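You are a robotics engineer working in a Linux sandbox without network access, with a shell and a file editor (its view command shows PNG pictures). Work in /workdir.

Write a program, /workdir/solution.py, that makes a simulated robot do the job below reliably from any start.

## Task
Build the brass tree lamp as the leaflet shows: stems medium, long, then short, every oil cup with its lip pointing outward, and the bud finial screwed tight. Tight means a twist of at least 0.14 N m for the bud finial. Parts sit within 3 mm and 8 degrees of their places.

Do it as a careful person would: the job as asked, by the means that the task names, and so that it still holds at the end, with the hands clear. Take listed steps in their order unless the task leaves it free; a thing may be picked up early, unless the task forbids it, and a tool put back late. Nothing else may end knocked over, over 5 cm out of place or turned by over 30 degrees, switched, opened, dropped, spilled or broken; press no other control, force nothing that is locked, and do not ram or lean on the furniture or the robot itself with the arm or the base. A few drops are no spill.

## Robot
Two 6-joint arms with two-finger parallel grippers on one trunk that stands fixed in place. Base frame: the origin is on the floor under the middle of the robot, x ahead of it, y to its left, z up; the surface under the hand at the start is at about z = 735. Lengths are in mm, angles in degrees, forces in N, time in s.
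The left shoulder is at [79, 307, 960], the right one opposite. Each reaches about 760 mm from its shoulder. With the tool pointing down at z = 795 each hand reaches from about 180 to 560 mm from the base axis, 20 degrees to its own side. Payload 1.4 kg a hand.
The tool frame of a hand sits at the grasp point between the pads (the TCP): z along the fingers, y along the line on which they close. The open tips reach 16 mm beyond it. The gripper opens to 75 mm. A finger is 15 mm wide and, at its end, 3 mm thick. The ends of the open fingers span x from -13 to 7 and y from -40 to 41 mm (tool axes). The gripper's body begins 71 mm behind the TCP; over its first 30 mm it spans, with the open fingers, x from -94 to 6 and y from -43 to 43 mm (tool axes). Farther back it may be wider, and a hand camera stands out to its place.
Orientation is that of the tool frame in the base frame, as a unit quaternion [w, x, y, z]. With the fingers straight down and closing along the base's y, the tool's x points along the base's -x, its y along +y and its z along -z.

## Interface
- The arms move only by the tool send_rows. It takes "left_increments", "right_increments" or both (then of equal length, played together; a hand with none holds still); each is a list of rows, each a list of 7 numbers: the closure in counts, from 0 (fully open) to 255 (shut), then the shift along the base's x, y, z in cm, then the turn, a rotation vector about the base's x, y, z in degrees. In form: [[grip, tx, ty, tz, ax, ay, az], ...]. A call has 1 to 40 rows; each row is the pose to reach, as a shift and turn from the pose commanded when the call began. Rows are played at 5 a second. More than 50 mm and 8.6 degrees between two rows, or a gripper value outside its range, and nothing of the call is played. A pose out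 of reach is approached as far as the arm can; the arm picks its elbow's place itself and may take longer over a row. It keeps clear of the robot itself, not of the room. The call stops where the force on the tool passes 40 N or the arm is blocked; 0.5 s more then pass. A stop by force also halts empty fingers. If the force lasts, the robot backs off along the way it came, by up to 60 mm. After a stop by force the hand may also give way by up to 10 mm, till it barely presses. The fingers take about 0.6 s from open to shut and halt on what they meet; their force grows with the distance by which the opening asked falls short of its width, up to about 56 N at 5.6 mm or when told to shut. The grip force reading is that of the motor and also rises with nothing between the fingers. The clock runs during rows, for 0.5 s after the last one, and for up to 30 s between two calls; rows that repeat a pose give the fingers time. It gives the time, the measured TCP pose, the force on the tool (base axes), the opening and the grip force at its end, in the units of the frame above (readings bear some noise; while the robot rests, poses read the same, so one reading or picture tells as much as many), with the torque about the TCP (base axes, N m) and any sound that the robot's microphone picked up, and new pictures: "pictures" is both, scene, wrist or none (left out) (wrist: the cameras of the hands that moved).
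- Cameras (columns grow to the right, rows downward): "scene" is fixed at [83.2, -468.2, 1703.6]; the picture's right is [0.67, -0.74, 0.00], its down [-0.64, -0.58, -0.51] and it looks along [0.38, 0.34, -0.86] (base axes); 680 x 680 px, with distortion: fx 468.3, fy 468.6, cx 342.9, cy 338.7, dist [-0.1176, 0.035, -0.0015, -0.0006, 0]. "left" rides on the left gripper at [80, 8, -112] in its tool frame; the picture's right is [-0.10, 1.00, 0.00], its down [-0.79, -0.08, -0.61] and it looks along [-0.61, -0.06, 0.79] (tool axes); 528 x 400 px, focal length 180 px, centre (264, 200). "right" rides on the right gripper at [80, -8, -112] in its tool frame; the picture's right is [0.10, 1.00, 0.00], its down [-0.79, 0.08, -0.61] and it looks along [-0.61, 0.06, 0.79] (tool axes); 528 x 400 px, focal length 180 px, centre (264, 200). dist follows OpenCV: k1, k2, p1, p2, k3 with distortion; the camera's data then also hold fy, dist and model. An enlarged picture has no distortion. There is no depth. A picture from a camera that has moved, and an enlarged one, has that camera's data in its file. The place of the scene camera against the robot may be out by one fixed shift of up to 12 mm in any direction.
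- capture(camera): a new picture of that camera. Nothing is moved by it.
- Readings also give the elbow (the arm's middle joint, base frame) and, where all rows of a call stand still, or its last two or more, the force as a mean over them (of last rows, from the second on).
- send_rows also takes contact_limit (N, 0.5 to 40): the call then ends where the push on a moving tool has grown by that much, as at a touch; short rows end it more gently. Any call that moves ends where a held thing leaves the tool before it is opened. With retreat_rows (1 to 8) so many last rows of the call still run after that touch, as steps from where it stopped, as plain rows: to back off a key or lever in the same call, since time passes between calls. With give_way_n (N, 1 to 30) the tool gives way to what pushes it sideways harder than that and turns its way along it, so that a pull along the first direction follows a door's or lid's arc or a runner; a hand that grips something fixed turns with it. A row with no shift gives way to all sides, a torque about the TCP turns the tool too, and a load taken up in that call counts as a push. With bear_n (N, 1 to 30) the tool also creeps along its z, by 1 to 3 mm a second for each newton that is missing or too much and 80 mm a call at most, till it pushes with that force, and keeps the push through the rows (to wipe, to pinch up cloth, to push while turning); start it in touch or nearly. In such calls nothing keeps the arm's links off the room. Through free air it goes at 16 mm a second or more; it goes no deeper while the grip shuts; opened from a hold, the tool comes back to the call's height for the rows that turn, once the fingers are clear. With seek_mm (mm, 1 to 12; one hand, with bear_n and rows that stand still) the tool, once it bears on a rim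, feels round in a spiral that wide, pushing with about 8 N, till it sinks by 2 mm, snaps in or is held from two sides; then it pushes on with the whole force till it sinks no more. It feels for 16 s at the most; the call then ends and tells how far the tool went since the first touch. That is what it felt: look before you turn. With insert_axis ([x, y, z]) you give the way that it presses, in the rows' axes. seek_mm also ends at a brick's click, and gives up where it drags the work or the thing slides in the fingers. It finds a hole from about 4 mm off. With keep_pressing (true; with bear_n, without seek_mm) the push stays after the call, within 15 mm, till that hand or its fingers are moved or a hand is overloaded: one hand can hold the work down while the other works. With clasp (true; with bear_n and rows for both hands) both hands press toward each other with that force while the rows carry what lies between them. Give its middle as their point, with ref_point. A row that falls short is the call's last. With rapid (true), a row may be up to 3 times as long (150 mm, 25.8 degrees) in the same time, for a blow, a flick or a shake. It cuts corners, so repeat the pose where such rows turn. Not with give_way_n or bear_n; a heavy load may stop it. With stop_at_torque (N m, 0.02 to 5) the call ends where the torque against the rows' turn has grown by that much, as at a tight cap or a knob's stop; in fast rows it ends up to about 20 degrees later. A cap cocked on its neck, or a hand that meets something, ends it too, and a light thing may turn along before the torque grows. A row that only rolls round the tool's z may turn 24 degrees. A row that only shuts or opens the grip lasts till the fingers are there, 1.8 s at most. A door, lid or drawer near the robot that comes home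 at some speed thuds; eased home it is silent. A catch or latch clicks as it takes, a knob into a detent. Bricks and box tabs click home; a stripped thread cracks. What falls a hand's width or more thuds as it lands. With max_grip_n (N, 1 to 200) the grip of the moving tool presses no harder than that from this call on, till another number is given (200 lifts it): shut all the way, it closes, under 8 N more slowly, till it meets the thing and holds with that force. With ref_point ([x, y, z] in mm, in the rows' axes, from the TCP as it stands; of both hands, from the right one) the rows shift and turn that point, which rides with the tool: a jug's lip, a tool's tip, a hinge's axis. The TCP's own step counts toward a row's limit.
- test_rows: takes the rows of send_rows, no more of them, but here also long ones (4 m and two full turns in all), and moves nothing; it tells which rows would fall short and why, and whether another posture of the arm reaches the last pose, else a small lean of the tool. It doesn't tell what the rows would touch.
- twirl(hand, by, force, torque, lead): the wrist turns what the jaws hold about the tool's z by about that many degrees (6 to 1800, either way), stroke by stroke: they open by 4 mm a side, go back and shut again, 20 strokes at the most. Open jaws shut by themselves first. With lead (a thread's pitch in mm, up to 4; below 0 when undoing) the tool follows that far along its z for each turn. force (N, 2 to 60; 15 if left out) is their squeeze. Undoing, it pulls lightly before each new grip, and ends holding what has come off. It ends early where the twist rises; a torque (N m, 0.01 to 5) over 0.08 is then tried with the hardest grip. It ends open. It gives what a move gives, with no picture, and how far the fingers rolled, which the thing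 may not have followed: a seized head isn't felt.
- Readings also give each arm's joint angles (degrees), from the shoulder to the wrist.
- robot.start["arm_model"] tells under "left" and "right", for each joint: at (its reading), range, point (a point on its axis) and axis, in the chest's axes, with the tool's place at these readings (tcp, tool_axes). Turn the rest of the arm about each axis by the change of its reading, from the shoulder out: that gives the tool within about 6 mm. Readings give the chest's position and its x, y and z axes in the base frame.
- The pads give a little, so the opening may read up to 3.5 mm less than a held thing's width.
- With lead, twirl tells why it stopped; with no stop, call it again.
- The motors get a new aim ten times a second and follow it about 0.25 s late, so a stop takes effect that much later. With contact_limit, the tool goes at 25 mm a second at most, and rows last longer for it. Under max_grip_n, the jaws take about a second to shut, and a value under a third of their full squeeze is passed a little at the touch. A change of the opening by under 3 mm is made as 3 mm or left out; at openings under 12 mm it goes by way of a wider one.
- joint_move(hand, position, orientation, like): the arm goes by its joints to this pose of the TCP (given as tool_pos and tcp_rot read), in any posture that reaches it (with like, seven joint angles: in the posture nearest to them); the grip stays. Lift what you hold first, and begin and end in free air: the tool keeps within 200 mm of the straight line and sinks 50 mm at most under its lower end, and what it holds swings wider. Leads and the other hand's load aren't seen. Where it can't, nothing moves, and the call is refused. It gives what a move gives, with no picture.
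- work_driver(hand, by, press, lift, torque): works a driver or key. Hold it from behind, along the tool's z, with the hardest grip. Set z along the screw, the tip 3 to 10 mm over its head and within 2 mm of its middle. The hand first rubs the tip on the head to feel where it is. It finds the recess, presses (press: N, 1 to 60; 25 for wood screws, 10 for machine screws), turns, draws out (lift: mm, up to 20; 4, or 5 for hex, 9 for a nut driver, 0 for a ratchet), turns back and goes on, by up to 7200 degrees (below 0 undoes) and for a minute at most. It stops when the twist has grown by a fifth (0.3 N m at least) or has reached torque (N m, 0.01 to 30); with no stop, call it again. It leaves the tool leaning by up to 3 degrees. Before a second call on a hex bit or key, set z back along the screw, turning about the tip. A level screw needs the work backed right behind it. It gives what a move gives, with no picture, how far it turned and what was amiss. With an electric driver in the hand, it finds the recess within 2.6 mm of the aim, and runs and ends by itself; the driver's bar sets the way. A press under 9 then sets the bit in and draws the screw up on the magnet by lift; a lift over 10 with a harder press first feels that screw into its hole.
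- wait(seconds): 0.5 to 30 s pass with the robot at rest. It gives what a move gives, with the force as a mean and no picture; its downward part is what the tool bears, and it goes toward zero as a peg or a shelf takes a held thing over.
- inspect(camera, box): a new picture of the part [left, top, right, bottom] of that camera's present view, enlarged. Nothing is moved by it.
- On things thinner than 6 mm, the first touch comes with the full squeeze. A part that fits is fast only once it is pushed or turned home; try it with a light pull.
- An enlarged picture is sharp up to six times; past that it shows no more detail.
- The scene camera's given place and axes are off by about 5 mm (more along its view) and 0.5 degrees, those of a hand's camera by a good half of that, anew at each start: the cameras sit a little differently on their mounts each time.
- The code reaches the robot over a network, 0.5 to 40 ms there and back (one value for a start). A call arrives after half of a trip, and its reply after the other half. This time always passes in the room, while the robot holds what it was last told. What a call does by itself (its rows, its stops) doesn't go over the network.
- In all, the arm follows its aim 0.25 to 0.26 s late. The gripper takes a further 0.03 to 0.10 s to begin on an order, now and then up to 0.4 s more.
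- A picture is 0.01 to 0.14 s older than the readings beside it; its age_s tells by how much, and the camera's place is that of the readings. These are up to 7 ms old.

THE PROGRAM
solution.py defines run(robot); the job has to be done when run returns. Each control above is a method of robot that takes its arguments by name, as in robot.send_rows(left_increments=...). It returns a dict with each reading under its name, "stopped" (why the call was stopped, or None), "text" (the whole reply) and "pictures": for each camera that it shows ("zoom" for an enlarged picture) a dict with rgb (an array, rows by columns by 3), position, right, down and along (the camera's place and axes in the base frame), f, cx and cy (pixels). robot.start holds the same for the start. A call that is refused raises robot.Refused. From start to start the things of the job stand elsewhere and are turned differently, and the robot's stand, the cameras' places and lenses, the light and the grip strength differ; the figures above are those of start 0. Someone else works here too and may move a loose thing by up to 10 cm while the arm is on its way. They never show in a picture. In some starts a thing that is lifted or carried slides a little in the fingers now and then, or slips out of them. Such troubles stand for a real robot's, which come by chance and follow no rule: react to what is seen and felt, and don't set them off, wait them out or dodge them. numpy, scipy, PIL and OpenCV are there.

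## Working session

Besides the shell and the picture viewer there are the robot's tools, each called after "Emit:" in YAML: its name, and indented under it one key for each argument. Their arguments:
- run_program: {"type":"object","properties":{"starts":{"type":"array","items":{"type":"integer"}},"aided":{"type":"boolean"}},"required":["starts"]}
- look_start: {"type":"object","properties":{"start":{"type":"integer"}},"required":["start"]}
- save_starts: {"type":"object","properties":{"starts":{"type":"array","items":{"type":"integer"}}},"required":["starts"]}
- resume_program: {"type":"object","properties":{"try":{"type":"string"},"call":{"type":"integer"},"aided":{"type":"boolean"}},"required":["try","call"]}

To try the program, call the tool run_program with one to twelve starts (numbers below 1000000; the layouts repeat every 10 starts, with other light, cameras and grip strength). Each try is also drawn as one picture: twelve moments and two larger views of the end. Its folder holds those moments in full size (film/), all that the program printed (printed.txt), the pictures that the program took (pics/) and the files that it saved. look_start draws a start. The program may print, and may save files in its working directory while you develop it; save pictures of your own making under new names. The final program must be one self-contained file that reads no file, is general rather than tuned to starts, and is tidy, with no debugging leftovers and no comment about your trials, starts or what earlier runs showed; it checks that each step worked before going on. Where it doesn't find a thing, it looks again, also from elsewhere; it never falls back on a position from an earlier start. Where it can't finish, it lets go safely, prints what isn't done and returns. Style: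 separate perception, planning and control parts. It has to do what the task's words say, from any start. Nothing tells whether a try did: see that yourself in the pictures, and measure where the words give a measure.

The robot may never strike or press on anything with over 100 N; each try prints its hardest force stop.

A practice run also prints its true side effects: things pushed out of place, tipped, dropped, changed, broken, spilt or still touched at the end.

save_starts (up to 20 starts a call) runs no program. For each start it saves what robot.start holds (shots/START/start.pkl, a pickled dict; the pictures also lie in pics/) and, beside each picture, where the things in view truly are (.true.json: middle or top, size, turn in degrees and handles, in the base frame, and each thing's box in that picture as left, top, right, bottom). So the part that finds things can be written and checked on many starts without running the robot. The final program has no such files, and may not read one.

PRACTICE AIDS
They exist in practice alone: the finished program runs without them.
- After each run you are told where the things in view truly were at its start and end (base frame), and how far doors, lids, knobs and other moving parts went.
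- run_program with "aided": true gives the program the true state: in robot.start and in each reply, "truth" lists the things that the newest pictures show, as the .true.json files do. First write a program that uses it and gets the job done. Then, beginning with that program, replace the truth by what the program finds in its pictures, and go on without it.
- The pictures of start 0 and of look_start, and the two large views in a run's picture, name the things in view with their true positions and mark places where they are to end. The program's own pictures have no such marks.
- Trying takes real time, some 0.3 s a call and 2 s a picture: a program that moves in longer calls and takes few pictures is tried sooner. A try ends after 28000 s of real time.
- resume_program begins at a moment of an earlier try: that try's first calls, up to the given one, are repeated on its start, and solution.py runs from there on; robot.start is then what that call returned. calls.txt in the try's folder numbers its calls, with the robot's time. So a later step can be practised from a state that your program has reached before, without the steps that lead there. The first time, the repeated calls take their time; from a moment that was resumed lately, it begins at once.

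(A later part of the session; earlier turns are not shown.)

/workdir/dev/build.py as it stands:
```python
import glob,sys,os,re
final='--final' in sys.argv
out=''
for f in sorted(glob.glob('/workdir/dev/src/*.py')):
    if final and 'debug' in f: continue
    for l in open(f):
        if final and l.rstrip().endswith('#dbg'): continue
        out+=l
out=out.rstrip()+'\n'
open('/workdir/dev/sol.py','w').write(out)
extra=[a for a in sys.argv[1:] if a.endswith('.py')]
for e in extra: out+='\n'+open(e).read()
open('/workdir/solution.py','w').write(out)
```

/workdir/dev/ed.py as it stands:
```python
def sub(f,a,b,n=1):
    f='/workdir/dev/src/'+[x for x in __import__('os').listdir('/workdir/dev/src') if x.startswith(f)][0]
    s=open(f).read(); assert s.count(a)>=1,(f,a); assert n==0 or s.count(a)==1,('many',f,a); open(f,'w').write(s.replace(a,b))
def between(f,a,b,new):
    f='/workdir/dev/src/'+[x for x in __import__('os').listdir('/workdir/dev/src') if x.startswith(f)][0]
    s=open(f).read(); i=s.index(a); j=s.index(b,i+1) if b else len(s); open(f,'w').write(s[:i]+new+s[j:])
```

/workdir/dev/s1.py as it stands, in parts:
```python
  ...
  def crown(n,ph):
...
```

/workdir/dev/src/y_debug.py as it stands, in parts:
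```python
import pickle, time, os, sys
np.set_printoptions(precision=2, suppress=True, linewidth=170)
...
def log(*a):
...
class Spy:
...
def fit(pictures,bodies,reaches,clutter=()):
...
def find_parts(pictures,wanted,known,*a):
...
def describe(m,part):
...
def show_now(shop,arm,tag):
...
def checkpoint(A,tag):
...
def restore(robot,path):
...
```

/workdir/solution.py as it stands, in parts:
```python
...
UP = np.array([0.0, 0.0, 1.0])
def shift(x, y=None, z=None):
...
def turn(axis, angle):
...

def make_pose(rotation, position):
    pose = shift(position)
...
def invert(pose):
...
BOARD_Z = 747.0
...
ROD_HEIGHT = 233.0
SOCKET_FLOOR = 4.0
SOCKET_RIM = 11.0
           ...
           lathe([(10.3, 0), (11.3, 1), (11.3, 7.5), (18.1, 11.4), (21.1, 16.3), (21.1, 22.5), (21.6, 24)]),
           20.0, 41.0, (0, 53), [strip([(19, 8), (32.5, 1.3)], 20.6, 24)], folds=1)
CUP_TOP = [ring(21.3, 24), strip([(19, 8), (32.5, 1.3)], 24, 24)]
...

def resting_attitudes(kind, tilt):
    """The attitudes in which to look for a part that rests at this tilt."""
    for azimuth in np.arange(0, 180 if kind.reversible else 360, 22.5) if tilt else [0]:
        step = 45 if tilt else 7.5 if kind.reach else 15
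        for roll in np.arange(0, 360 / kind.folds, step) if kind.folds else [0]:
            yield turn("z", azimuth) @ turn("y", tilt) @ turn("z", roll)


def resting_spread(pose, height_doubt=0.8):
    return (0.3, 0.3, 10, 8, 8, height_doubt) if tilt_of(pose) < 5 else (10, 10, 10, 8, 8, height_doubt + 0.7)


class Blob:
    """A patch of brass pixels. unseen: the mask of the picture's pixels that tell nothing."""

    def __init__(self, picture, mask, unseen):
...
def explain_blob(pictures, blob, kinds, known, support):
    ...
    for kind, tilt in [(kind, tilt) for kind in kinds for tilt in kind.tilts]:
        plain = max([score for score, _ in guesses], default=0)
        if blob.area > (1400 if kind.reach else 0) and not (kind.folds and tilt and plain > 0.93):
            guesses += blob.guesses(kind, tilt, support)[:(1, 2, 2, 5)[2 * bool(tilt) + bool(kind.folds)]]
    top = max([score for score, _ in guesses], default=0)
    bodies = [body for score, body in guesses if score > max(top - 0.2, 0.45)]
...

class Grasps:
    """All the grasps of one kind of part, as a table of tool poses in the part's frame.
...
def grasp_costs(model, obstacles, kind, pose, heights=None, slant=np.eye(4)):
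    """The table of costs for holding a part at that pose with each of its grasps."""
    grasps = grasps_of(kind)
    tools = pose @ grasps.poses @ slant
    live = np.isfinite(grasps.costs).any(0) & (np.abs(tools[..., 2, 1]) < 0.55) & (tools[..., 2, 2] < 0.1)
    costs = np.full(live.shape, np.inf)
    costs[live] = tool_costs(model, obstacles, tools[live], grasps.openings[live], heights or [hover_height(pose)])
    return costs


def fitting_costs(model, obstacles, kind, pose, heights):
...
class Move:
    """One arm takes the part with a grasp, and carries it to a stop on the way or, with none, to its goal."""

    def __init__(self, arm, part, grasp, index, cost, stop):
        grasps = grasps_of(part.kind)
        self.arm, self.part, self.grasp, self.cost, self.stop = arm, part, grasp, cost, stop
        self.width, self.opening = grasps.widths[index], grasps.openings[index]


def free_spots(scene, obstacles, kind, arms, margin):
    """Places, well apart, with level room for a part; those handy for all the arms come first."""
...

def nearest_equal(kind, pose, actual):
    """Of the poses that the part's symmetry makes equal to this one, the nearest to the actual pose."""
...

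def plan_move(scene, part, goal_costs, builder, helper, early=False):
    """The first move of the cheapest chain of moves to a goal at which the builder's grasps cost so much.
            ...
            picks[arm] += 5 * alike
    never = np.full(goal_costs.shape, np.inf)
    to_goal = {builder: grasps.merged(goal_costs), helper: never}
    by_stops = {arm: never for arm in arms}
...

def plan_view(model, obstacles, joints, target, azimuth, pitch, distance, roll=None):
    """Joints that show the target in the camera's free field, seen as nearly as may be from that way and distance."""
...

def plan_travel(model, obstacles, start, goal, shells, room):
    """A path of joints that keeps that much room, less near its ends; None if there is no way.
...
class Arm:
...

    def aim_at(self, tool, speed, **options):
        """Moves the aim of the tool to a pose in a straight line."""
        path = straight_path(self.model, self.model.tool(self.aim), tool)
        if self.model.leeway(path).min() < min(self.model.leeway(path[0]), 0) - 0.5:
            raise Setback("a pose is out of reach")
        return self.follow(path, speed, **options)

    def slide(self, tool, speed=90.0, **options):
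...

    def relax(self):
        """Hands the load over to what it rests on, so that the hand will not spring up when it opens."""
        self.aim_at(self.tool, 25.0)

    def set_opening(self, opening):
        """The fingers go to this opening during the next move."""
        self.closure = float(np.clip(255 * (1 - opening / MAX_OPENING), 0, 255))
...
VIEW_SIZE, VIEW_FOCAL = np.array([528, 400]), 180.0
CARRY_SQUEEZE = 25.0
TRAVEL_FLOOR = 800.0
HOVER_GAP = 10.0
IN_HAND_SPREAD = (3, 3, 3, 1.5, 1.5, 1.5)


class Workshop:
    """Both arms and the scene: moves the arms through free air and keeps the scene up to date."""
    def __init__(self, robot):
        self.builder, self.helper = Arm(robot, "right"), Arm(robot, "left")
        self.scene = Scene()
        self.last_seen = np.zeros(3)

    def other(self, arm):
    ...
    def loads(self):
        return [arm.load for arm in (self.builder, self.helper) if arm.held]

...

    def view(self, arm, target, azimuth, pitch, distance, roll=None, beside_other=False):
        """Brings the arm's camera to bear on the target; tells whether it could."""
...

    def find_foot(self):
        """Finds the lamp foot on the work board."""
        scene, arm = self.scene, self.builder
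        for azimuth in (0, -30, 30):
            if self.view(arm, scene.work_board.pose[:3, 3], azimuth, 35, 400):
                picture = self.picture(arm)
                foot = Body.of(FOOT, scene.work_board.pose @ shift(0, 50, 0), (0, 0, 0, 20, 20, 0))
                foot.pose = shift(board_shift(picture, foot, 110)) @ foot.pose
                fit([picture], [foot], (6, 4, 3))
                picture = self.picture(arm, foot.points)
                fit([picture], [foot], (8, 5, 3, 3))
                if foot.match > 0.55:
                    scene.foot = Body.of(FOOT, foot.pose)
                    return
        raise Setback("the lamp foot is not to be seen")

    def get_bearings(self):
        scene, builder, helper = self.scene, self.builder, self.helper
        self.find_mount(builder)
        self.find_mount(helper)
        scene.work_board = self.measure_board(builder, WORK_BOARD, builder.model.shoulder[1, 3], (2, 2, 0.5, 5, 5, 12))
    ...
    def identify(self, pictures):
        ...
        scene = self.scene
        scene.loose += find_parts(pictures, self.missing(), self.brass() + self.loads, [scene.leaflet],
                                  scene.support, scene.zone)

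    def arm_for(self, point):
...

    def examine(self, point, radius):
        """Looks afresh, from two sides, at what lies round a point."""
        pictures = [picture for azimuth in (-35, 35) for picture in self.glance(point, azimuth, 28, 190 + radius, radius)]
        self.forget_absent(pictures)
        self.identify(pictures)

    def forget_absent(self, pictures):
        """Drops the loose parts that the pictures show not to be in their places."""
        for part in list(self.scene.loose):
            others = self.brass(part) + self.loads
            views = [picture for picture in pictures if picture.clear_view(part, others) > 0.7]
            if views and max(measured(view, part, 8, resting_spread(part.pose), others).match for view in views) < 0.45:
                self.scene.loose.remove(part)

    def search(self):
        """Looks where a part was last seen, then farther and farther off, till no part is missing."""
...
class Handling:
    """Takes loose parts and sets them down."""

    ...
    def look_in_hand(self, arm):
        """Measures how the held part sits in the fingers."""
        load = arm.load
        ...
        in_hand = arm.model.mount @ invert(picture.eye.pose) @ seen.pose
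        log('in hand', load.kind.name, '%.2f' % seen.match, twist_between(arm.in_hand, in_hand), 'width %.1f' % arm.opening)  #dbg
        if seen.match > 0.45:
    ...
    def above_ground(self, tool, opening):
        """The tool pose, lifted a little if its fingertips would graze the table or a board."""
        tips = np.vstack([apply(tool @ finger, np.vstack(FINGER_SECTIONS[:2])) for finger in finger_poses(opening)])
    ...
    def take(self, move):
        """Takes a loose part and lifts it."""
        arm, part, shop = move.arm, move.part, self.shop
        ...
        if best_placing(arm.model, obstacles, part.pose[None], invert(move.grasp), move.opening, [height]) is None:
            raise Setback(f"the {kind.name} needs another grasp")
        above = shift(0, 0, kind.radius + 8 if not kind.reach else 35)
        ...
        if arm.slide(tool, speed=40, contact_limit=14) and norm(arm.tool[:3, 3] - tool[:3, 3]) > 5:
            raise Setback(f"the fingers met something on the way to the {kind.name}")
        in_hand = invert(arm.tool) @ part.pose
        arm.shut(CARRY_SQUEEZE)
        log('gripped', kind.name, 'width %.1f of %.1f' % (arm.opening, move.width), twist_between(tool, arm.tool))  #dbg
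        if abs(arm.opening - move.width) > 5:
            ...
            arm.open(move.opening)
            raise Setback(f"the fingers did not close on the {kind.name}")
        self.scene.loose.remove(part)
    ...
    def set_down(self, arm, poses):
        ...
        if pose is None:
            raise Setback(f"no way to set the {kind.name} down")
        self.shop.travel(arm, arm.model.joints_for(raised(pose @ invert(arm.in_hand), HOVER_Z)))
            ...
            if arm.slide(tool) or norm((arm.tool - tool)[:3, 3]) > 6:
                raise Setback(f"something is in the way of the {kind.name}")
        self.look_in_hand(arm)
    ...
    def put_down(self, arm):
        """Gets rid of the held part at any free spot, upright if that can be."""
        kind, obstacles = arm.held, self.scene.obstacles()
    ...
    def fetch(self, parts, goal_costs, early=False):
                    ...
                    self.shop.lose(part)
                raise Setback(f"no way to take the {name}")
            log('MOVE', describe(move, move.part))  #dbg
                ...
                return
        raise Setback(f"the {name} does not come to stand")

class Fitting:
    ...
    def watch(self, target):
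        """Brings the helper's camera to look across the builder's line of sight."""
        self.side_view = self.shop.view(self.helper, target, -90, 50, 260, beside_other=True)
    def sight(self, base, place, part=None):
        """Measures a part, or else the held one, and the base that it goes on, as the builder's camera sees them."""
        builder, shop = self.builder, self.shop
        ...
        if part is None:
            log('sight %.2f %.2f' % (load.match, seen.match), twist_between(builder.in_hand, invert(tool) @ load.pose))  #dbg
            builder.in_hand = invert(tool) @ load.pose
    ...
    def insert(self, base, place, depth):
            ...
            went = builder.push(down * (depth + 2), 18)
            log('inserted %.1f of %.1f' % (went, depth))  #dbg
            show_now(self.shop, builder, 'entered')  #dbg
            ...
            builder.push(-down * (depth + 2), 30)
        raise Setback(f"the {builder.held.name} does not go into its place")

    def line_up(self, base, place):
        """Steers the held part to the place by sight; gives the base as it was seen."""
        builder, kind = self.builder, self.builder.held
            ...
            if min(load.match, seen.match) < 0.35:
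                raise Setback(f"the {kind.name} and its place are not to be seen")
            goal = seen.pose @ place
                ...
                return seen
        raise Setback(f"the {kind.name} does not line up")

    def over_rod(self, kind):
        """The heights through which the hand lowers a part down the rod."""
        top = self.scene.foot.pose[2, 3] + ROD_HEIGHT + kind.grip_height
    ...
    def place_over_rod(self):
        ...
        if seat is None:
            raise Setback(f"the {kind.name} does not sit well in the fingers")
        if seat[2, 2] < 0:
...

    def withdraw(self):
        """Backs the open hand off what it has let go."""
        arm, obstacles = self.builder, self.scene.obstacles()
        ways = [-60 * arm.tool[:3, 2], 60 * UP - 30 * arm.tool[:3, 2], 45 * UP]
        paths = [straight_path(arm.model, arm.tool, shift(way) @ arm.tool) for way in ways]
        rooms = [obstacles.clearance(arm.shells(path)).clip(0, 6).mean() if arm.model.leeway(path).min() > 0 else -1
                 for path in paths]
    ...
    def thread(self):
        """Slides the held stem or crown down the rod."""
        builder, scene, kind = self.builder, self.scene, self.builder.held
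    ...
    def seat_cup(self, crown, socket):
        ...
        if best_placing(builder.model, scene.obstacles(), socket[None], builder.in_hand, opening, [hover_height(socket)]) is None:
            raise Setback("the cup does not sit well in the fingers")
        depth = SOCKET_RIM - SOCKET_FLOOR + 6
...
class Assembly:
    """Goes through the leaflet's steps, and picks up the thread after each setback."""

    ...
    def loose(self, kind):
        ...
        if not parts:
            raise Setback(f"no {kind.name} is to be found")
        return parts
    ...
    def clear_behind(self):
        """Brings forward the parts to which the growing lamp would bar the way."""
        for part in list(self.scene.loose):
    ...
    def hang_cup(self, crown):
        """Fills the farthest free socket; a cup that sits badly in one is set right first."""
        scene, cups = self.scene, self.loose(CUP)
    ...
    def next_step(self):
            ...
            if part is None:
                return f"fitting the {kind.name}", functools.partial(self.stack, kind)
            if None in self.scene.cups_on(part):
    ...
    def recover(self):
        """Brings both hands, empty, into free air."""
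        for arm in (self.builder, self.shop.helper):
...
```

View /workdir/view/a.png

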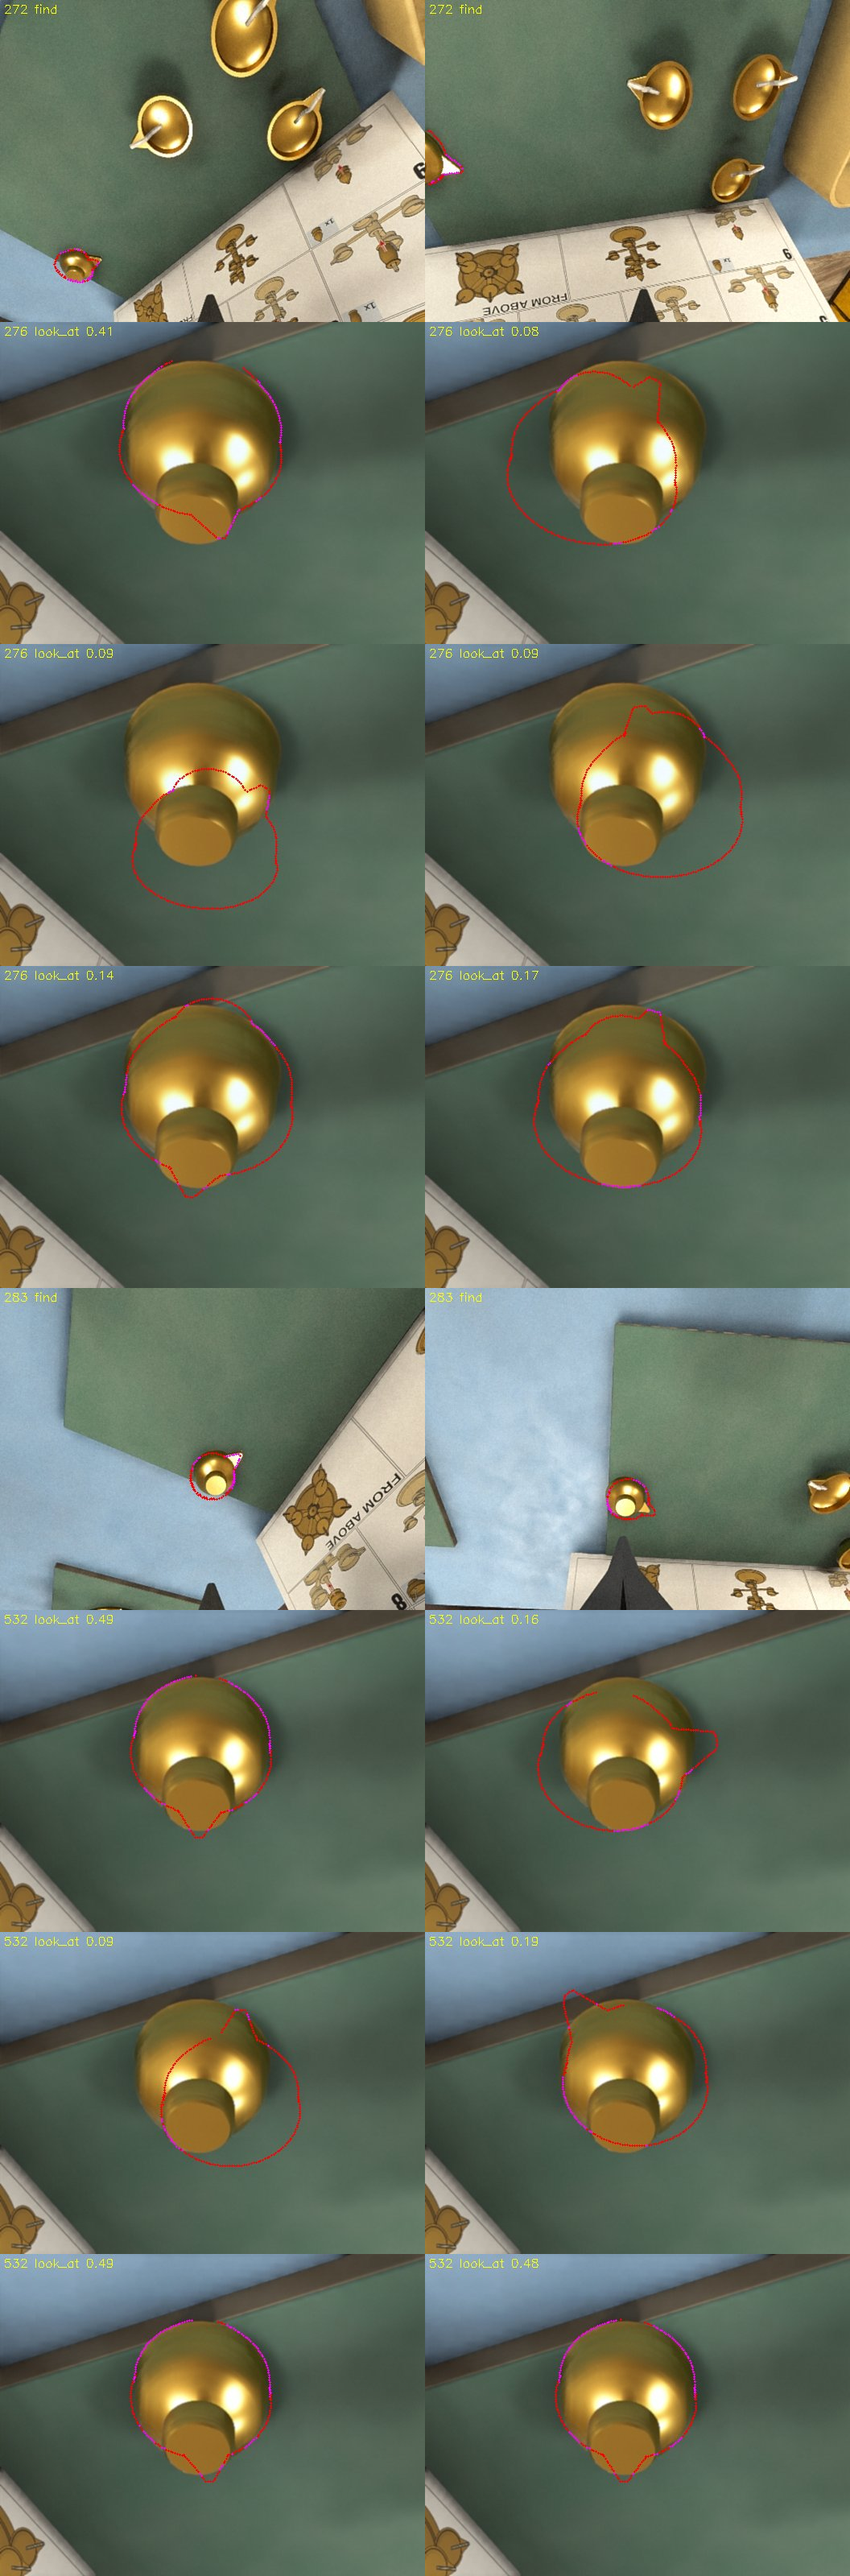

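```bash
cd /workdir/dev && cat > e1.py <<'EOF'
from ed import *
# models
sub('b_','SOCKET_FLOOR = 4.0','SOCKET_FLOOR = 5.0\nTHREAD_PITCH = 1.2\nTHREAD_LEAD_IN = 5.3')
sub('b_','20.0, 41.0, (0, 53),','20.0, 41.0, (0, 53, 180),')
sub('a_','''def make_pose(''','''def turn_about(point, angle):
    """Pose of a turn about the upright line through the point."""
    return shift(point) @ turn("z", angle) @ shift(-point)


def make_pose(''')
# vision
between('c_','def resting_attitudes','class Blob','''def resting_attitudes(kind, tilt):
    """The attitudes in which to look for a part that rests at this tilt."""
    for azimuth in np.arange(0, 180 if kind.reversible else 360, 22.5) if tilt % 180 else [0]:
        step = 45 if tilt % 180 else 7.5 if kind.reach else 15
        for roll in np.arange(0, 360 / kind.folds, step) if kind.folds else [0]:
            yield turn("z", azimuth) @ turn("y", tilt) @ turn("z", roll)


def resting_spread(pose, height_doubt=0.8):
    if tilt_of(pose) < 5:
        return 0.3, 0.3, 10, 8, 8, height_doubt
    return ((3, 3) if tilt_of(pose) > 165 else (10, 10)) + (10, 8, 8, height_doubt + 0.7)


''')
sub('c_','''        plain = max([score for score, _ in guesses], default=0)
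        if blob.area > (1400 if kind.reach else 0) and not (kind.folds and tilt and plain > 0.93):
            guesses += blob.guesses(kind, tilt, support)[:(1, 2, 2, 5)[2 * bool(tilt) + bool(kind.folds)]]
''','''        plain, slanting = max([score for score, _ in guesses], default=0), bool(tilt % 180)
        if blob.area > (1400 if kind.reach else 0) and not (kind.folds and slanting and plain > 0.93):
            guesses += blob.guesses(kind, tilt, support)[:(1, 2, 2, 5)[2 * slanting + bool(kind.folds)]]
''')
# planning
sub('d_','''    costs[live] = tool_costs(model, obstacles, tools[live], grasps.openings[live], heights or [hover_height(pose)])
    return costs
''','''    costs[live] = tool_costs(model, obstacles, tools[live], grasps.openings[live], heights or [hover_height(pose)])
    grazing = np.degrees(np.arcsin(-tools[..., 2, 0].clip(-1, 0))) - 33
    return costs + 0.3 * np.maximum(grazing, 0) * (kind is CUP)
''')
sub('d_','''    """The table of costs for holding a part at that pose with each of its grasps."""''','''    """The table of costs for holding a part at that pose with each of its grasps.

    A cup is hard to measure from the side, so grasps that bring the camera low cost more for it.
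    """''')
between('d_','def resting_at','def nearest_equal','''def resting_at(kind, attitudes, spot):
    """The poses in which a part, turned like the attitudes, rests with its middle over the spot."""
    centred = shift(-apply(attitudes, kind.middle[None])[..., 0, :]) @ attitudes
    return shift(spot - UP * apply(centred, kind.corners)[..., 2:].min(-2)) @ centred


''')
sub('d_','''def plan_move(scene, part,''','''def plan_tipping(scene, cup, picks, holds):
    """The cheapest move that lays an upturned cup on its side, from where it falls onto its foot or its flank."""
    obstacles, moves = scene.obstacles(cup), []
    tools = tool_attitude(AROUND[::2, None], np.arange(-50, 60, 6.0)).reshape(-1, 4, 4)
    for arm, costs in picks.items():
        spots = list(itertools.islice(free_spots(scene, obstacles, CUP, [arm], 50), 2))
        bests = [(row, column) for column in range(costs.shape[1]) for row in np.argsort(costs[:, column])[:3]]
        for index, spot, fall in itertools.product(bests, spots, (2, 12)):
            grasp = holds[arm][index]
            attitudes = tools @ invert(grasp)
            attitudes = attitudes[(tilt_of(attitudes) < 104) & (attitudes[:, 2, 0] > -0.3)]
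            if np.isfinite(costs[index]) and len(attitudes):
                poses = resting_at(CUP, attitudes, spot + fall * UP)
                openings = np.full(len(poses), CUP.grip_width + 16)
                total = tool_costs(arm.model, obstacles, poses @ grasp, openings, [HOVER_Z]) + tilt_of(poses) / 4
                total += costs[index] + fall / 2
                moves.append(Move(arm, cup, grasp, index, total.min(), poses[np.argmin(total)], falls=True))
    return min((move for move in moves if np.isfinite(move.cost)), key=lambda move: move.cost, default=None)


def plan_move(scene, part,''')
sub('d_','''    """One arm takes the part with a grasp, and carries it to a stop on the way or, with none, to its goal."""

    def __init__(self, arm, part, grasp, index, cost, stop):
        grasps = grasps_of(part.kind)
        self.arm, self.part, self.grasp, self.cost, self.stop = arm, part, grasp, cost, stop
''','''    """One arm takes the part with a grasp, and carries it to a stop on the way or, with none, to its goal.

    falls: the part is meant to tip over when it is let go at the stop.
    """

    def __init__(self, arm, part, grasp, index, cost, stop, falls=False):
        grasps = grasps_of(part.kind)
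        self.arm, self.part, self.grasp, self.cost, self.stop, self.falls = arm, part, grasp, cost, stop, falls
''')
sub('d_','''    never = np.full(goal_costs.shape, np.inf)
''','''    if kind is CUP and tilt_of(part.pose) > 120:
        return plan_tipping(scene, part, picks, holds)
    never = np.full(goal_costs.shape, np.inf)
''')
sub('d_','''def plan_view(''','''def turning_range(model, obstacles, tool, point, opening):
    """The least and the greatest angle by which the hand can swing about the upright line through the point."""
    angles = np.arange(-180, 181, 3.0)
    joints = model.joints_for(turn_about(point, angles) @ tool)
    free = model.leeway(joints) > 3
    free[free] = obstacles.clearance(model.shells(joints[free], opening)) > 1
    barred = np.r_[-183, angles[~free], 183]
    return min(barred[barred <= 0].max() + 3, 0), max(barred[barred >= 0].min() - 3, 0)


def plan_stroke(model, obstacles, finial, opening):
    """The widest clockwise swing of a hand that holds the standing finial, as (first tool pose, angle)."""
    strokes, point = [], finial.pose[:3, 3] + FINIAL.grip_height * UP
    for pitch in (12, 16, 20, 24, 28, 34, 42):
        tool = shift(point) @ tool_attitude(bearing(point - model.shoulder[:3, 3]), pitch) @ shift(-GRIP_POINT)
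        least, greatest = turning_range(model, obstacles, tool, point, opening)
        strokes.append((turn_about(point, greatest) @ tool, greatest - least))
    return max(strokes, key=lambda stroke: stroke[1])


def plan_view(''')
# control
sub('e_','''    def relax(self):''','''    def swing(self, point, angle, sink=0.0, **options):
        """Turns the aim about the upright line through the point, and lowers it on the way."""
        shares = np.linspace(0, 1, int(abs(angle) / 3) + 2)
        tools = shift(0.0, 0.0, -sink * shares) @ turn_about(point, angle * shares) @ self.model.tool(self.aim)
        return self._move_through(self.model.joints_for(tools), 90.0, **options)

    def relax(self):''')
sub('e_','''        path = straight_path(self.model, self.model.tool(self.aim), tool)
        if self.model.leeway(path).min() < min(self.model.leeway(path[0]), 0) - 0.5:
            raise Setback("a pose is out of reach")
        return self.follow(path, speed, **options)
''','''        return self._move_through(straight_path(self.model, self.model.tool(self.aim), tool), speed, **options)
''')
sub('e_','''    def aim_at(self''','''    def _move_through(self, path, speed, **options):
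        if self.model.leeway(path).min() < min(self.model.leeway(path[0]), 0) - 0.5:
            raise Setback("a pose is out of reach")
        return self.follow(path, speed, **options)

    def aim_at(self''')
sub('e_','''        self.aim_at(self.tool, 25.0)
''','''        self.aim_at(self.tool, 25.0)
        if norm(self.lag[3:]) > 2:
            self.aim_at(self.tool, 25.0)
''')
# workshop
between('f_','    def find_foot','    def get_bearings','''    def find_foot(self):
        """Finds the lamp foot on the work board, or finds it again."""
        scene, arm = self.scene, self.builder
        start = scene.foot.pose if scene.foot else scene.work_board.pose @ shift(0, 50, 0)
        for azimuth in (0, -30, 30):
            if self.view(arm, start[:3, 3], azimuth, 40, 400):
                picture = self.picture(arm)
                foot = Body.of(FOOT, start, (0, 0, 0, 20, 20, 0))
                foot.pose = shift(board_shift(picture, foot, 110)) @ foot.pose
                clutter = [Body.of(part.kind, foot.pose @ invert(start) @ part.pose) for part in scene.fitted]
                fit([picture], [foot], (6, 4, 3), clutter)
                fit([self.picture(arm, foot.points)], [foot], (8, 5, 3, 3), clutter)
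                if foot.match > 0.55:
                    scene.foot = scene.foot or Body.of(FOOT, foot.pose)
                    scene.move_lamp((foot.pose - scene.foot.pose)[:3, 3])
                    return
        raise Setback("the lamp foot is not to be seen")

''')
sub('f_','''        scene.loose += find_parts(pictures, self.missing(), self.brass() + self.loads, [scene.leaflet],
                                  scene.support, scene.zone)
''','''        found = find_parts(pictures, self.missing(), self.brass() + self.loads, [scene.leaflet], scene.support, scene.zone)
        scene.loose += found
        return found
''')
between('f_','    def examine','    def forget_absent','''    def examine(self, point, radius):
        """Looks afresh, from two sides, at what lies round a point; gives the parts that it newly finds."""
        pictures = [picture for azimuth in (-35, 35) for picture in self.glance(point, azimuth, 28, 170 + radius, radius)]
        self.forget_absent(pictures)
        return self.identify(pictures)

    def confirm(self, part):
        """Looks closely at a part that was found from afar."""
        self.scene.loose.remove(part)
        self.examine(part.middle, part.kind.radius + 20)
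        if part.kind in self.missing() and all(norm(part.middle - other.middle) > 22 for other in self.scene.loose):
            self.scene.loose.append(part)

''')
between('f_','    def search',None,'''    def search(self, kind):
        """Looks where a part was last seen, then farther and farther off, till none of that kind is missing."""
        near = np.r_[self.last_seen[:2], BOARD_Z]
        spots = apply(self.scene.work_board.pose, box((-130, 90), np.arange(-260, 700, 170), [0]))
        for spot in [near] + sorted(spots, key=lambda spot: norm(spot - near)):
            if kind in self.missing():
                for part in self.examine(spot, 150):
                    if part in self.scene.loose:
                        self.confirm(part)


''')
EOF
python3 e1.py && cat > src/g_build.py <<'EOF'
class Handling:
    """Takes loose parts and sets them down."""

    def __init__(self, shop):
        self.shop, self.scene = shop, shop.scene

    def sees(self, arm, part, radius):
        """Measures a loose part from where the arm is; tells whether it lies within the radius."""
        picture = self.shop.picture(arm, np.vstack([part.points + way for way in ring(radius, 0, 4)]))
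        seen = measured(picture, part, radius, resting_spread(part.pose, 2.0), self.shop.brass(part), radius > 8)
        log('look', part.kind.name, '%.2f' % seen.match, twist_between(part.pose, seen.pose))  #dbg
        if seen.match > 0.55:
            part.pose = seen.pose
        return seen.match > 0.55

    def look_in_hand(self, arm):
        """Measures how the held part sits in the fingers."""
        load = arm.load
        picture = self.shop.picture(arm, np.vstack([load.points, load.points - 8 * UP]))
        load.pose = picture.eye.pose @ invert(arm.model.mount) @ arm.in_hand
        seen = measured(picture, load, 10, IN_HAND_SPREAD, self.shop.brass())
        in_hand = arm.model.mount @ invert(picture.eye.pose) @ seen.pose
        log('in hand', load.kind.name, '%.2f' % seen.match, twist_between(arm.in_hand, in_hand), 'width %.1f' % arm.opening)  #dbg
        if seen.match > 0.45:
            arm.in_hand = in_hand

    def above_ground(self, tool, opening):
        """The tool pose, lifted a little if its fingertips would graze the table or a board."""
        tips = np.vstack([apply(tool @ finger, np.vstack(FINGER_SECTIONS[:2])) for finger in finger_poses(opening)])
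        return shift(0, 0, np.clip(max(self.scene.support(tip) + 2 - tip[2] for tip in tips), 0, 4)) @ tool

    def take(self, move):
        """Takes a loose part and lifts it."""
        arm, part, shop = move.arm, move.part, self.shop
        kind, height = part.kind, hover_height(part.pose)
        shop.last_seen = part.middle
        arm.set_opening(move.opening)
        shop.travel(arm, arm.model.joints_for(raised(part.pose @ move.grasp, height)))
        shop.learn_posture(arm)
        if not self.sees(arm, part, 15):
            shop.lose(part)
            raise Setback(f"the {kind.name} is not where it was")
        obstacles = self.scene.obstacles(part)
        if best_placing(arm.model, obstacles, part.pose[None], invert(move.grasp), move.opening, [height]) is None:
            raise Setback(f"the {kind.name} needs another grasp")
        above = shift(0, 0, kind.radius + 8 if not kind.reach else 35)
        arm.slide(above @ part.pose @ move.grasp)
        if not self.sees(arm, part, 5):
            shop.lose(part)
            raise Setback(f"the {kind.name} is not under the hand")
        tool = self.above_ground(part.pose @ move.grasp, move.opening)
        arm.slide(above @ tool)
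        if arm.slide(tool, speed=40, contact_limit=14) and norm(arm.tool[:3, 3] - tool[:3, 3]) > 5:
            raise Setback(f"the fingers met something on the way to the {kind.name}")
        in_hand = invert(arm.tool) @ part.pose
        arm.shut(CARRY_SQUEEZE)
        log('gripped', kind.name, 'width %.1f of %.1f' % (arm.opening, move.width), twist_between(tool, arm.tool))  #dbg
        if abs(arm.opening - move.width) > 5:
            shop.lose(part)
            arm.open(move.opening)
            raise Setback(f"the fingers did not close on the {kind.name}")
        self.scene.loose.remove(part)
        off_centre = apply(in_hand @ move.grasp, GRIP_POINT[None])[0, 1]
        arm.held, arm.in_hand, arm.taken_from = kind, shift(0, -off_centre, 0) @ in_hand, part.pose
        arm.slide(raised(arm.tool, height))
        self.look_in_hand(arm)

    def set_down(self, arm, poses, falls=False):
        """Stands or lays the held part at the handiest of the poses; gives it, unless it falls over there."""
        kind, opening = arm.held, min(arm.opening + 16, MAX_OPENING)
        pose = best_placing(arm.model, self.scene.obstacles(), poses, arm.in_hand, opening)
        if pose is None:
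            raise Setback(f"no way to set the {kind.name} down")
        self.shop.travel(arm, arm.model.joints_for(raised(pose @ invert(arm.in_hand), HOVER_Z)))
        self.shop.learn_posture(arm)
        for height in (45, 14):
            tool = shift(0, 0, height) @ pose @ invert(arm.in_hand)
            if arm.slide(tool) or norm((arm.tool - tool)[:3, 3]) > 6:
                raise Setback(f"something is in the way of the {kind.name}")
        self.look_in_hand(arm)
        pose = nearest_equal(kind, pose, arm.load.pose)
        arm.slide(shift(0, 0, 8) @ pose @ invert(arm.in_hand), speed=40)
        arm.slide(shift(0, 0, -1) @ pose @ invert(arm.in_hand), speed=20)
        arm.relax()
        show_now(self.shop, arm, 'down')  #dbg
        part = Body.of(kind, pose)
        arm.open(opening)
        arm.slide(raised(arm.tool, HOVER_Z))
        if falls:
            self.shop.last_seen = part.middle
            return None
        self.scene.loose.append(part)
        self.sees(arm, part, 12)
        return part

    def put_down(self, arm):
        """Gets rid of the held part at any free spot, upright if that can be."""
        kind, obstacles = arm.held, self.scene.obstacles()
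        spots = list(itertools.islice(free_spots(self.scene, obstacles, kind, [arm], 25), 4))
        for attitude in (np.eye(4), turn("y", 180.0 * kind.reversible), arm.taken_from) if spots else ():
            poses = np.concatenate([resting_at(kind, turn("z", AROUND) @ attitude, spot) for spot in spots])
            if best_placing(arm.model, obstacles, poses, arm.in_hand, arm.opening + 16) is not None:
                return self.set_down(arm, poses)
        return self.set_down(arm, arm.taken_from[None])

    def fetch(self, parts, goal_costs, early=False):
        """Brings the handiest of the parts toward the builder's hand, by way of stops; tells whether it is there.

        early: the part is only to be brought to a stop.
        """
        name, shop = parts[0].kind.name, self.shop
        for _ in range(4):
            moves = [plan_move(self.scene, part, goal_costs, shop.builder, shop.helper, early) for part in parts]
            move = min(filter(None, moves), key=lambda move: move.cost, default=None)
            if move is None:
                for part in parts:
                    shop.lose(part)
                raise Setback(f"no way to take the {name}")
            log('MOVE', describe(move, move.part))  #dbg
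            self.scene.failed_grasps.append(move.part.pose @ move.grasp)
            self.take(move)
            self.scene.failed_grasps.pop()
            if move.stop is None:
                return True
            parts = [self.set_down(move.arm, move.part.kind.equals(move.stop), move.falls)]
            if early or move.falls:
                return False
        raise Setback(f"the {name} does not come to stand")


class Fitting:
    """Puts the part that the builder holds in its place on the lamp, and checks it there."""

    def __init__(self, shop, handling):
        self.shop, self.scene, self.handling = shop, shop.scene, handling
        self.builder, self.helper = shop.builder, shop.helper
        self.side_view = False
        self.unchecked = None

    def watch(self, target):
        """Brings the helper's camera to look across the builder's line of sight."""
        sight = bearing(target - self.builder.model.camera(self.builder.joints)[:3, 3])
        across = np.clip(wrap(sight + 160, 180) - 70, -110, -30)
        self.side_view = self.shop.view(self.helper, target, across, 50, 260, beside_other=True)

    def sight(self, base, place, part=None):
        """Measures a part, or else the held one, and the base that it goes on, as the builder's camera sees them."""
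        builder, shop = self.builder, self.shop
        points = np.vstack([(part or builder.load).points, ring(30, -35, 8) + (base.pose @ place)[:3, 3]])
        pictures = [shop.picture(builder, points)]
        tool = pictures[0].eye.pose @ invert(builder.model.mount)
        seen = Body.of(base.kind, base.pose, (1.5, 1.5, 4, 3, 3, 2) if base.kind.reach else (0.4, 0.4, 3, 3, 3, 2))
        stems = [stem for stem in self.scene.fitted if base.kind is FOOT and stem.kind.reversible and stem is not part]
        seen.pieces = seen.pieces + [apply(invert(base.pose) @ stem.pose, piece) for stem in stems for piece in stem.pieces]
        clutter = shop.brass(base, part, *stems)
        if part is None:
            load = Body.of(builder.held, tool @ builder.in_hand, IN_HAND_SPREAD)
        else:
            load = Body.of(part.kind, part.pose, (3, 3, 6, 3, 3, 2))
        way = shift(image_shift(pictures[0], seen, 8, clutter + [load]))
        seen.pose, load.pose = way @ seen.pose, way @ load.pose if part else load.pose
        fit(pictures, [load, seen], (12, 8, 5), clutter)
        if part and part.kind.folds:
            load.pose = load.pose @ best_turn(pictures, load, clutter + [seen])
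        if self.side_view:
            pictures.append(shop.picture(self.helper, points, (0.3, 0.3, 0.3, 5, 5, 5)))
            both = Body([apply(body.pose, piece) for body in (load, seen) for piece in body.pieces], np.eye(4))
            pictures[1].eye.pose = shift(-image_shift(pictures[1], both, 14, clutter)) @ pictures[1].eye.pose
        fit(pictures, [load, seen], (8, 6, 4, 3, 3), clutter)
        if part is None:
            log('sight %.2f %.2f' % (load.match, seen.match), twist_between(builder.in_hand, invert(tool) @ load.pose))  #dbg
            builder.in_hand = invert(tool) @ load.pose
        return load, seen

    def line_up(self, base, place):
        """Steers the held part to the place by sight; gives the base as it was seen."""
        builder, kind = self.builder, self.builder.held
        for tolerance in (0, 1.0, 1.3, 1.6, 2.0, 2.5):
            load, seen = self.sight(base, place)
            if min(load.match, seen.match) < 0.35:
                raise Setback(f"the {kind.name} and its place are not to be seen")
            goal = seen.pose @ place
            if not kind.folds:
                goal = shift(goal[:3, 3] - load.pose[:3, 3]) @ aligned(load.pose, goal[:3, 2])
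            error = twist_between(load.pose, goal)
            log('line up', error, 'base', twist_between(base.pose, seen.pose))  #dbg
            step = error * (0.6 if tolerance else 1.0)
            step[5] *= not tolerance or abs(error[5]) > 3
            tool = nudge(builder.load.pose, step) @ invert(builder.in_hand)
            builder.shift_aim(twist_between(builder.tool, tool), 15)
            if norm(error[3:5]) < tolerance and norm(error[:3]) < 1.5 * tolerance:
                return seen
        raise Setback(f"the {kind.name} does not line up")

    def insert(self, base, place, depth, slack):
        """Lines the held part up at a place, given in the frame of the base, and lowers it by the depth.

        It may fall short of that by the slack. Gives the base as it was seen.
        """
        builder, goal = self.builder, base.pose @ place
        self.shop.travel(builder, builder.model.joints_for(shift(0, 0, 22) @ goal @ invert(builder.in_hand)))
        self.handling.look_in_hand(builder)
        builder.slide(shift(0, 0, 6) @ goal @ invert(builder.in_hand), 40)
        self.watch(goal[:3, 3])
        for _ in range(3):
            seen = self.line_up(base, place)
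            down = -seen.pose[:3, 2]
            way = depth + (seen.pose @ place - builder.load.pose)[:3, 3] @ down
            went = builder.push(down * (way + 1), 18)
            log('inserted %.1f of %.1f' % (went, way))  #dbg
            show_now(self.shop, builder, 'entered')  #dbg
            if went > way - slack:
                return seen
            builder.push(-down * (way + 1), 30)
        raise Setback(f"the {builder.held.name} does not go into its place")

    def over_rod(self, kind):
        """The heights through which the hand lowers a part down the rod."""
        top = self.scene.foot.pose[2, 3] + ROD_HEIGHT + kind.grip_height
        return [top + 30, top - 20, top - 70]

    def start_on_rod(self, depth, slack):
        """Brings the held part by the depth over the rod's end; gives the way down the rod."""
        builder, scene, kind = self.builder, self.scene, self.builder.held
        seat = best_placing(builder.model, scene.obstacles(), kind.equals(scene.seat(kind)), builder.in_hand,
                            builder.opening + 16, self.over_rod(kind))
        if seat is None:
            raise Setback(f"the {kind.name} does not sit well in the fingers")
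        if seat[2, 2] < 0:
            seat, builder.in_hand = seat @ kind.flip, builder.in_hand @ kind.flip
        place = invert(scene.foot.pose) @ seat
        place[2, 3] = ROD_HEIGHT + HOVER_GAP
        self.unchecked = scene.foot, Body.of(kind, scene.seat(kind))
        if kind is FINIAL:
            self.unchecked[1].pose = scene.foot.pose @ shift(0, 0, ROD_HEIGHT - depth)
        return -self.insert(scene.foot, place, HOVER_GAP + depth, slack).pose[:3, 2]

    def release(self):
        """Lets the held part go in its place, backs off and checks it."""
        base, part = self.unchecked
        self.builder.relax()
        show_now(self.shop, self.builder, 'seated')  #dbg
        self.builder.open(self.builder.opening + 16)
        self.scene.fitted.append(part)
        self.shop.withdraw()
        if not self.check(base, part):
            raise Setback(f"the {part.kind.name} did not stay in its place")

    def thread(self):
        """Slides the held stem or crown down the rod."""
        builder, seat = self.builder, self.scene.seat(self.builder.held)
        down = self.start_on_rod(14, 4.0)
        for short, speed in ((16, 50), (4, 18)):
            builder.push(down * max(builder.load.pose[2, 3] - seat[2, 3] - short, 1), speed)
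        self.release()

    def seat_cup(self, crown, socket):
        """Lowers the held cup into the socket; if the crown has crept round, the cup brings it back."""
        builder, scene, place = self.builder, self.scene, invert(crown.pose) @ socket
        if best_placing(builder.model, scene.obstacles(), socket[None], builder.in_hand, builder.opening + 16,
                        [hover_height(socket)]) is None:
            raise Setback("the cup does not sit well in the fingers")
        self.unchecked = crown, Body.of(CUP, socket)
        depth = SOCKET_RIM - SOCKET_FLOOR + 6
        seen = self.insert(crown, shift(0, 0, depth) @ place, depth, 2.7)
        back = wrap(bearing(scene.seat(crown.kind)[:3, 0]) - bearing(seen.pose[:3, 0]), 360 / crown.kind.folds)
        back = np.clip(back, -20, 20) if abs(back) > 3 else 0.0
        log('crown back', back)  #dbg
        if back:
            builder.swing(seen.pose[:3, 3], back)
        scene.move_crown(crown, (turn("z", back) @ seen.pose)[:3, :3])
        self.unchecked[1].pose = crown.pose @ place
        self.release()

    def sightings(self, base, part, from_here):
        """The poses of a part on the lamp, measured against its base, from one side after the other."""
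        builder, place = self.builder, invert(base.pose) @ part.pose
        outward = bearing(part.middle - builder.model.shoulder[:3, 3])
        for azimuth in [None] * from_here + [0, 45, -45]:
            if azimuth is not None:
                self.side_view = False
                if not self.shop.view(builder, part.middle, outward + azimuth, 35 if part.kind is CUP else 50, 190):
                    continue
            seen, under = self.sight(base, place, part)
            log('CHECK', part.kind.name, '%.2f %.2f' % (seen.match, under.match), twist_between(place, invert(under.pose) @ seen.pose), 'base', twist_between(base.pose, under.pose))  #dbg
            if seen.match > 0.55:
                yield base.pose @ invert(under.pose) @ seen.pose if under.match > 0.5 else seen.pose

    def check(self, base, part, from_here=True):
        """Tells whether a fitted part sits well. One that does not counts as loose or, if unseen, as missing."""
        scene, pose = self.scene, None
        for pose in self.sightings(base, part, from_here):
            if sits_well(part, pose):
                if part.kind.reach:
                    scene.move_crown(part, pose[:3, :3])
                self.unchecked = None
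                return True
        scene.fitted.remove(part)
        self.shop.last_seen, self.unchecked = part.middle, None
        if pose is not None and part.kind is CUP:
            scene.loose.append(Body.of(CUP, pose))
        return False

    def review(self):
        """After a setback at the lamp: finds the foot again, and looks whether the part has dropped into its place."""
        base, part = self.unchecked
        offset = invert(base.pose) @ part.pose
        self.shop.find_foot()
        part.pose = base.pose @ offset
        if part not in self.scene.fitted and part.kind in self.shop.missing():
            self.scene.fitted.append(part)
        if part in self.scene.fitted:
            self.check(base, part, from_here=False)
        self.unchecked = None


class Screwing:
    """Screws the finial down the rod, stroke by stroke."""

    def __init__(self, shop, fitting):
        self.shop, self.scene, self.builder, self.fitting = shop, shop.scene, shop.builder, fitting
        self.idle_lags = []

    def start(self):
        """Sets the held finial on the rod's end, turns it back, and then forward till the thread has taken."""
        builder, fitting = self.builder, self.fitting
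        fitting.start_on_rod(THREAD_LEAD_IN, 3.0)
        fitting.side_view = False
        self.shop.park(self.shop.helper)
        builder.push(-UP, 18)
        point = builder.load.pose[:3, 3]
        forward, back = turning_range(builder.model, self.scene.obstacles(), builder.tool, point, builder.opening + 16)
        log('first stroke', forward, back)  #dbg
        builder.swing(point, back)
        builder.swing(point, -min(back - forward, back + 45, 120), 0.5)
        fitting.release()

    def grip(self, finial, tool):
        """Swings the open hand round the finial to that pose and grips; gives the gap left under the finial."""
        builder, stem = self.builder, self.scene.on_rod(SHORT)
        builder.swing(finial.pose[:3, 3], wrap(bearing(tool[:3, 1]) - bearing(builder.tool[:3, 1])))
        seen, under = self.fitting.sight(stem, invert(stem.pose) @ finial.pose, finial)
        if seen.match < 0.4:
            self.fitting.unchecked = self.scene.foot, finial
            raise Setback("the finial is not to be seen on the rod")
        way = (seen.pose - finial.pose)[:3, 3]
        builder.slide(shift(way) @ tool, 30)
        builder.shut(SCREW_SQUEEZE)
        if abs(builder.opening - FINIAL.grip_width) > 4:
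            raise Setback("the fingers did not close on the finial")
        finial.pose = shift(way) @ finial.pose
        log('grip %.2f %.2f' % (seen.match, under.match), way, 'gap %.1f' % (seen.pose[2, 3] - under.pose[2, 3] - SHORT.height), 'z %.1f' % seen.pose[2, 3], 'w %.1f' % builder.opening)  #dbg
        return seen.pose[2, 3] - under.pose[2, 3] - SHORT.height

    def stroke(self, finial, angle):
        """Turns the gripped finial clockwise by the angle; tells whether a rising twist stopped that."""
        builder, sink = self.builder, THREAD_PITCH * angle / 360
        stopped = builder.swing(finial.pose[:3, 3], -angle, sink + 0.4, stop_at_torque=SEATING_TORQUE)
        log('stroke', angle, stopped and 'STOP', builder.lag, builder.reading('moment'))  #dbg
        if stopped and "torque" not in stopped:
            raise Setback(f"the hand stopped in a stroke: {stopped}")
        if not stopped:
            self.idle_lags.append(builder.lag[2])
        return bool(stopped)

    def pull_tight(self, finial, angle):
        """Turns on in small steps till the soft wrist trails by as much as a tight finial makes it; tells if it did."""
        builder, idle = self.builder, np.median(self.idle_lags or [0.5])
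        for _ in range(int(min(angle, 72) / 3)):
            builder.swing(finial.pose[:3, 3], -3.0)
            log('  twist', builder.lag, builder.reading('moment'), 'w %.1f' % builder.opening)  #dbg
            if builder.lag[2] - idle > TIGHT_LAG:
                return True
        return False

    def tighten(self):
        builder, finial = self.builder, self.scene.on_rod(FINIAL)
        obstacles, stiff = self.scene.obstacles(finial), False
        self.fitting.side_view = False
        self.shop.park(self.shop.helper)
        tool, angle = plan_stroke(builder.model, obstacles, finial, SCREW_OPENING)
        if angle < 30:
            raise Setback("there is no room to turn the finial")
        midway = turn_about(finial.pose[:3, 3], -angle / 2) @ tool
        builder.set_opening(SCREW_OPENING + 10)
        self.shop.travel(builder, builder.model.joints_for(shift(clear_way(builder.model, obstacles, midway, SCREW_OPENING)) @ midway))
        builder.slide(midway, 60)
        for _ in range(int(360 * 10 / angle)):
            tool, angle = plan_stroke(builder.model, obstacles, finial, SCREW_OPENING, tool)
            gap, tight = self.grip(finial, tool), False
            checkpoint(self.assembly, 'stroke')  #dbg
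            if not stiff:
                stiff = self.stroke(finial, angle)
            elif gap < 3.5:
                tight, stiff = self.pull_tight(finial, angle), False
            else:
                stiff = self.back_off(finial, angle)
            builder.open(SCREW_OPENING)
            if tight:
                builder.swing(finial.pose[:3, 3], wrap(bearing(midway[:3, 1]) - bearing(builder.tool[:3, 1])))
                self.shop.withdraw()
                return
        raise Setback("the finial does not come tight")

    def back_off(self, finial, angle):
        """Undoes a finial that binds before it is down, as one does that has started askew."""
        builder, point = self.builder, finial.pose[:3, 3]
        for _ in range(2):
            builder.open(SCREW_OPENING)
            builder.swing(point, -angle)
            builder.shut(SCREW_SQUEEZE)
            builder.swing(point, angle, -THREAD_PITCH * angle / 360)
        return False


class Assembly:
    """Goes through the leaflet's steps, and picks up the thread after each setback."""

    def __init__(self, robot):
        self.shop = Workshop(robot)
        self.scene, self.builder = self.shop.scene, self.shop.builder
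        self.handling = Handling(self.shop)
        self.fitting = Fitting(self.shop, self.handling)
        self.screwing = Screwing(self.shop, self.fitting)
        self.screwing.assembly = self  #dbg
        self.surveyed = self.tight = self.checked = False

    def look_round(self):
        self.shop.get_bearings()
        self.shop.survey()
        self.surveyed = True

    def loose(self, kind):
        """The loose parts of a kind; missing ones are searched for first."""
        self.shop.search(kind)
        parts = [part for part in self.scene.loose if part.kind is kind]
        if not parts:
            raise Setback(f"no {kind.name} is to be found")
        return parts

    def rod_costs(self, kind):
        scene = self.scene
        return fitting_costs(self.builder.model, scene.obstacles(), kind, scene.seat(kind), self.fitting.over_rod(kind))

    def clear_behind(self):
        """Brings forward the parts to which the growing lamp would bar the way."""
        for kind in STACK[2:]:
            part = self.loose(kind)[0]
            if self.shop.arm_for(part.middle) is self.builder:
                now, later = (picking_costs(self.builder.model, scene.obstacles(part), part)[0].min()
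                              for scene in (self.scene, self.scene.finished()))
                log('behind', part.kind.name, now, later)  #dbg
                if later > now + 2:
                    self.handling.fetch([part], self.rod_costs(kind), early=True)

    def stack(self, kind):
        if kind is LOWER_CROWN:
            self.clear_behind()
        if self.handling.fetch(self.loose(kind), self.rod_costs(kind)):
            (self.screwing.start if kind is FINIAL else self.fitting.thread)()

    def hang_cup(self, crown):
        """Fills the farthest free socket; a cup that sits badly in one is set right first."""
        scene, cups = self.scene, self.loose(CUP)
        free = [socket for socket, cup in zip(sockets_of(crown), scene.cups_on(crown)) if cup is None]
        socket = max(free, key=lambda socket: norm(socket[:3, 3] - self.builder.model.shoulder[:3, 3]))
        for stray, near in itertools.product(cups, free):
            if norm(stray.middle - near[:3, 3]) < 40:
                socket, cups = near, [stray]
        costs = fitting_costs(self.builder.model, scene.obstacles(cups[0]), CUP, socket, [hover_height(socket)])
        if self.handling.fetch(cups, costs):
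            self.fitting.seat_cup(crown, socket)

    def tighten(self):
        self.screwing.tighten()
        self.tight = True

    def check_cups(self):
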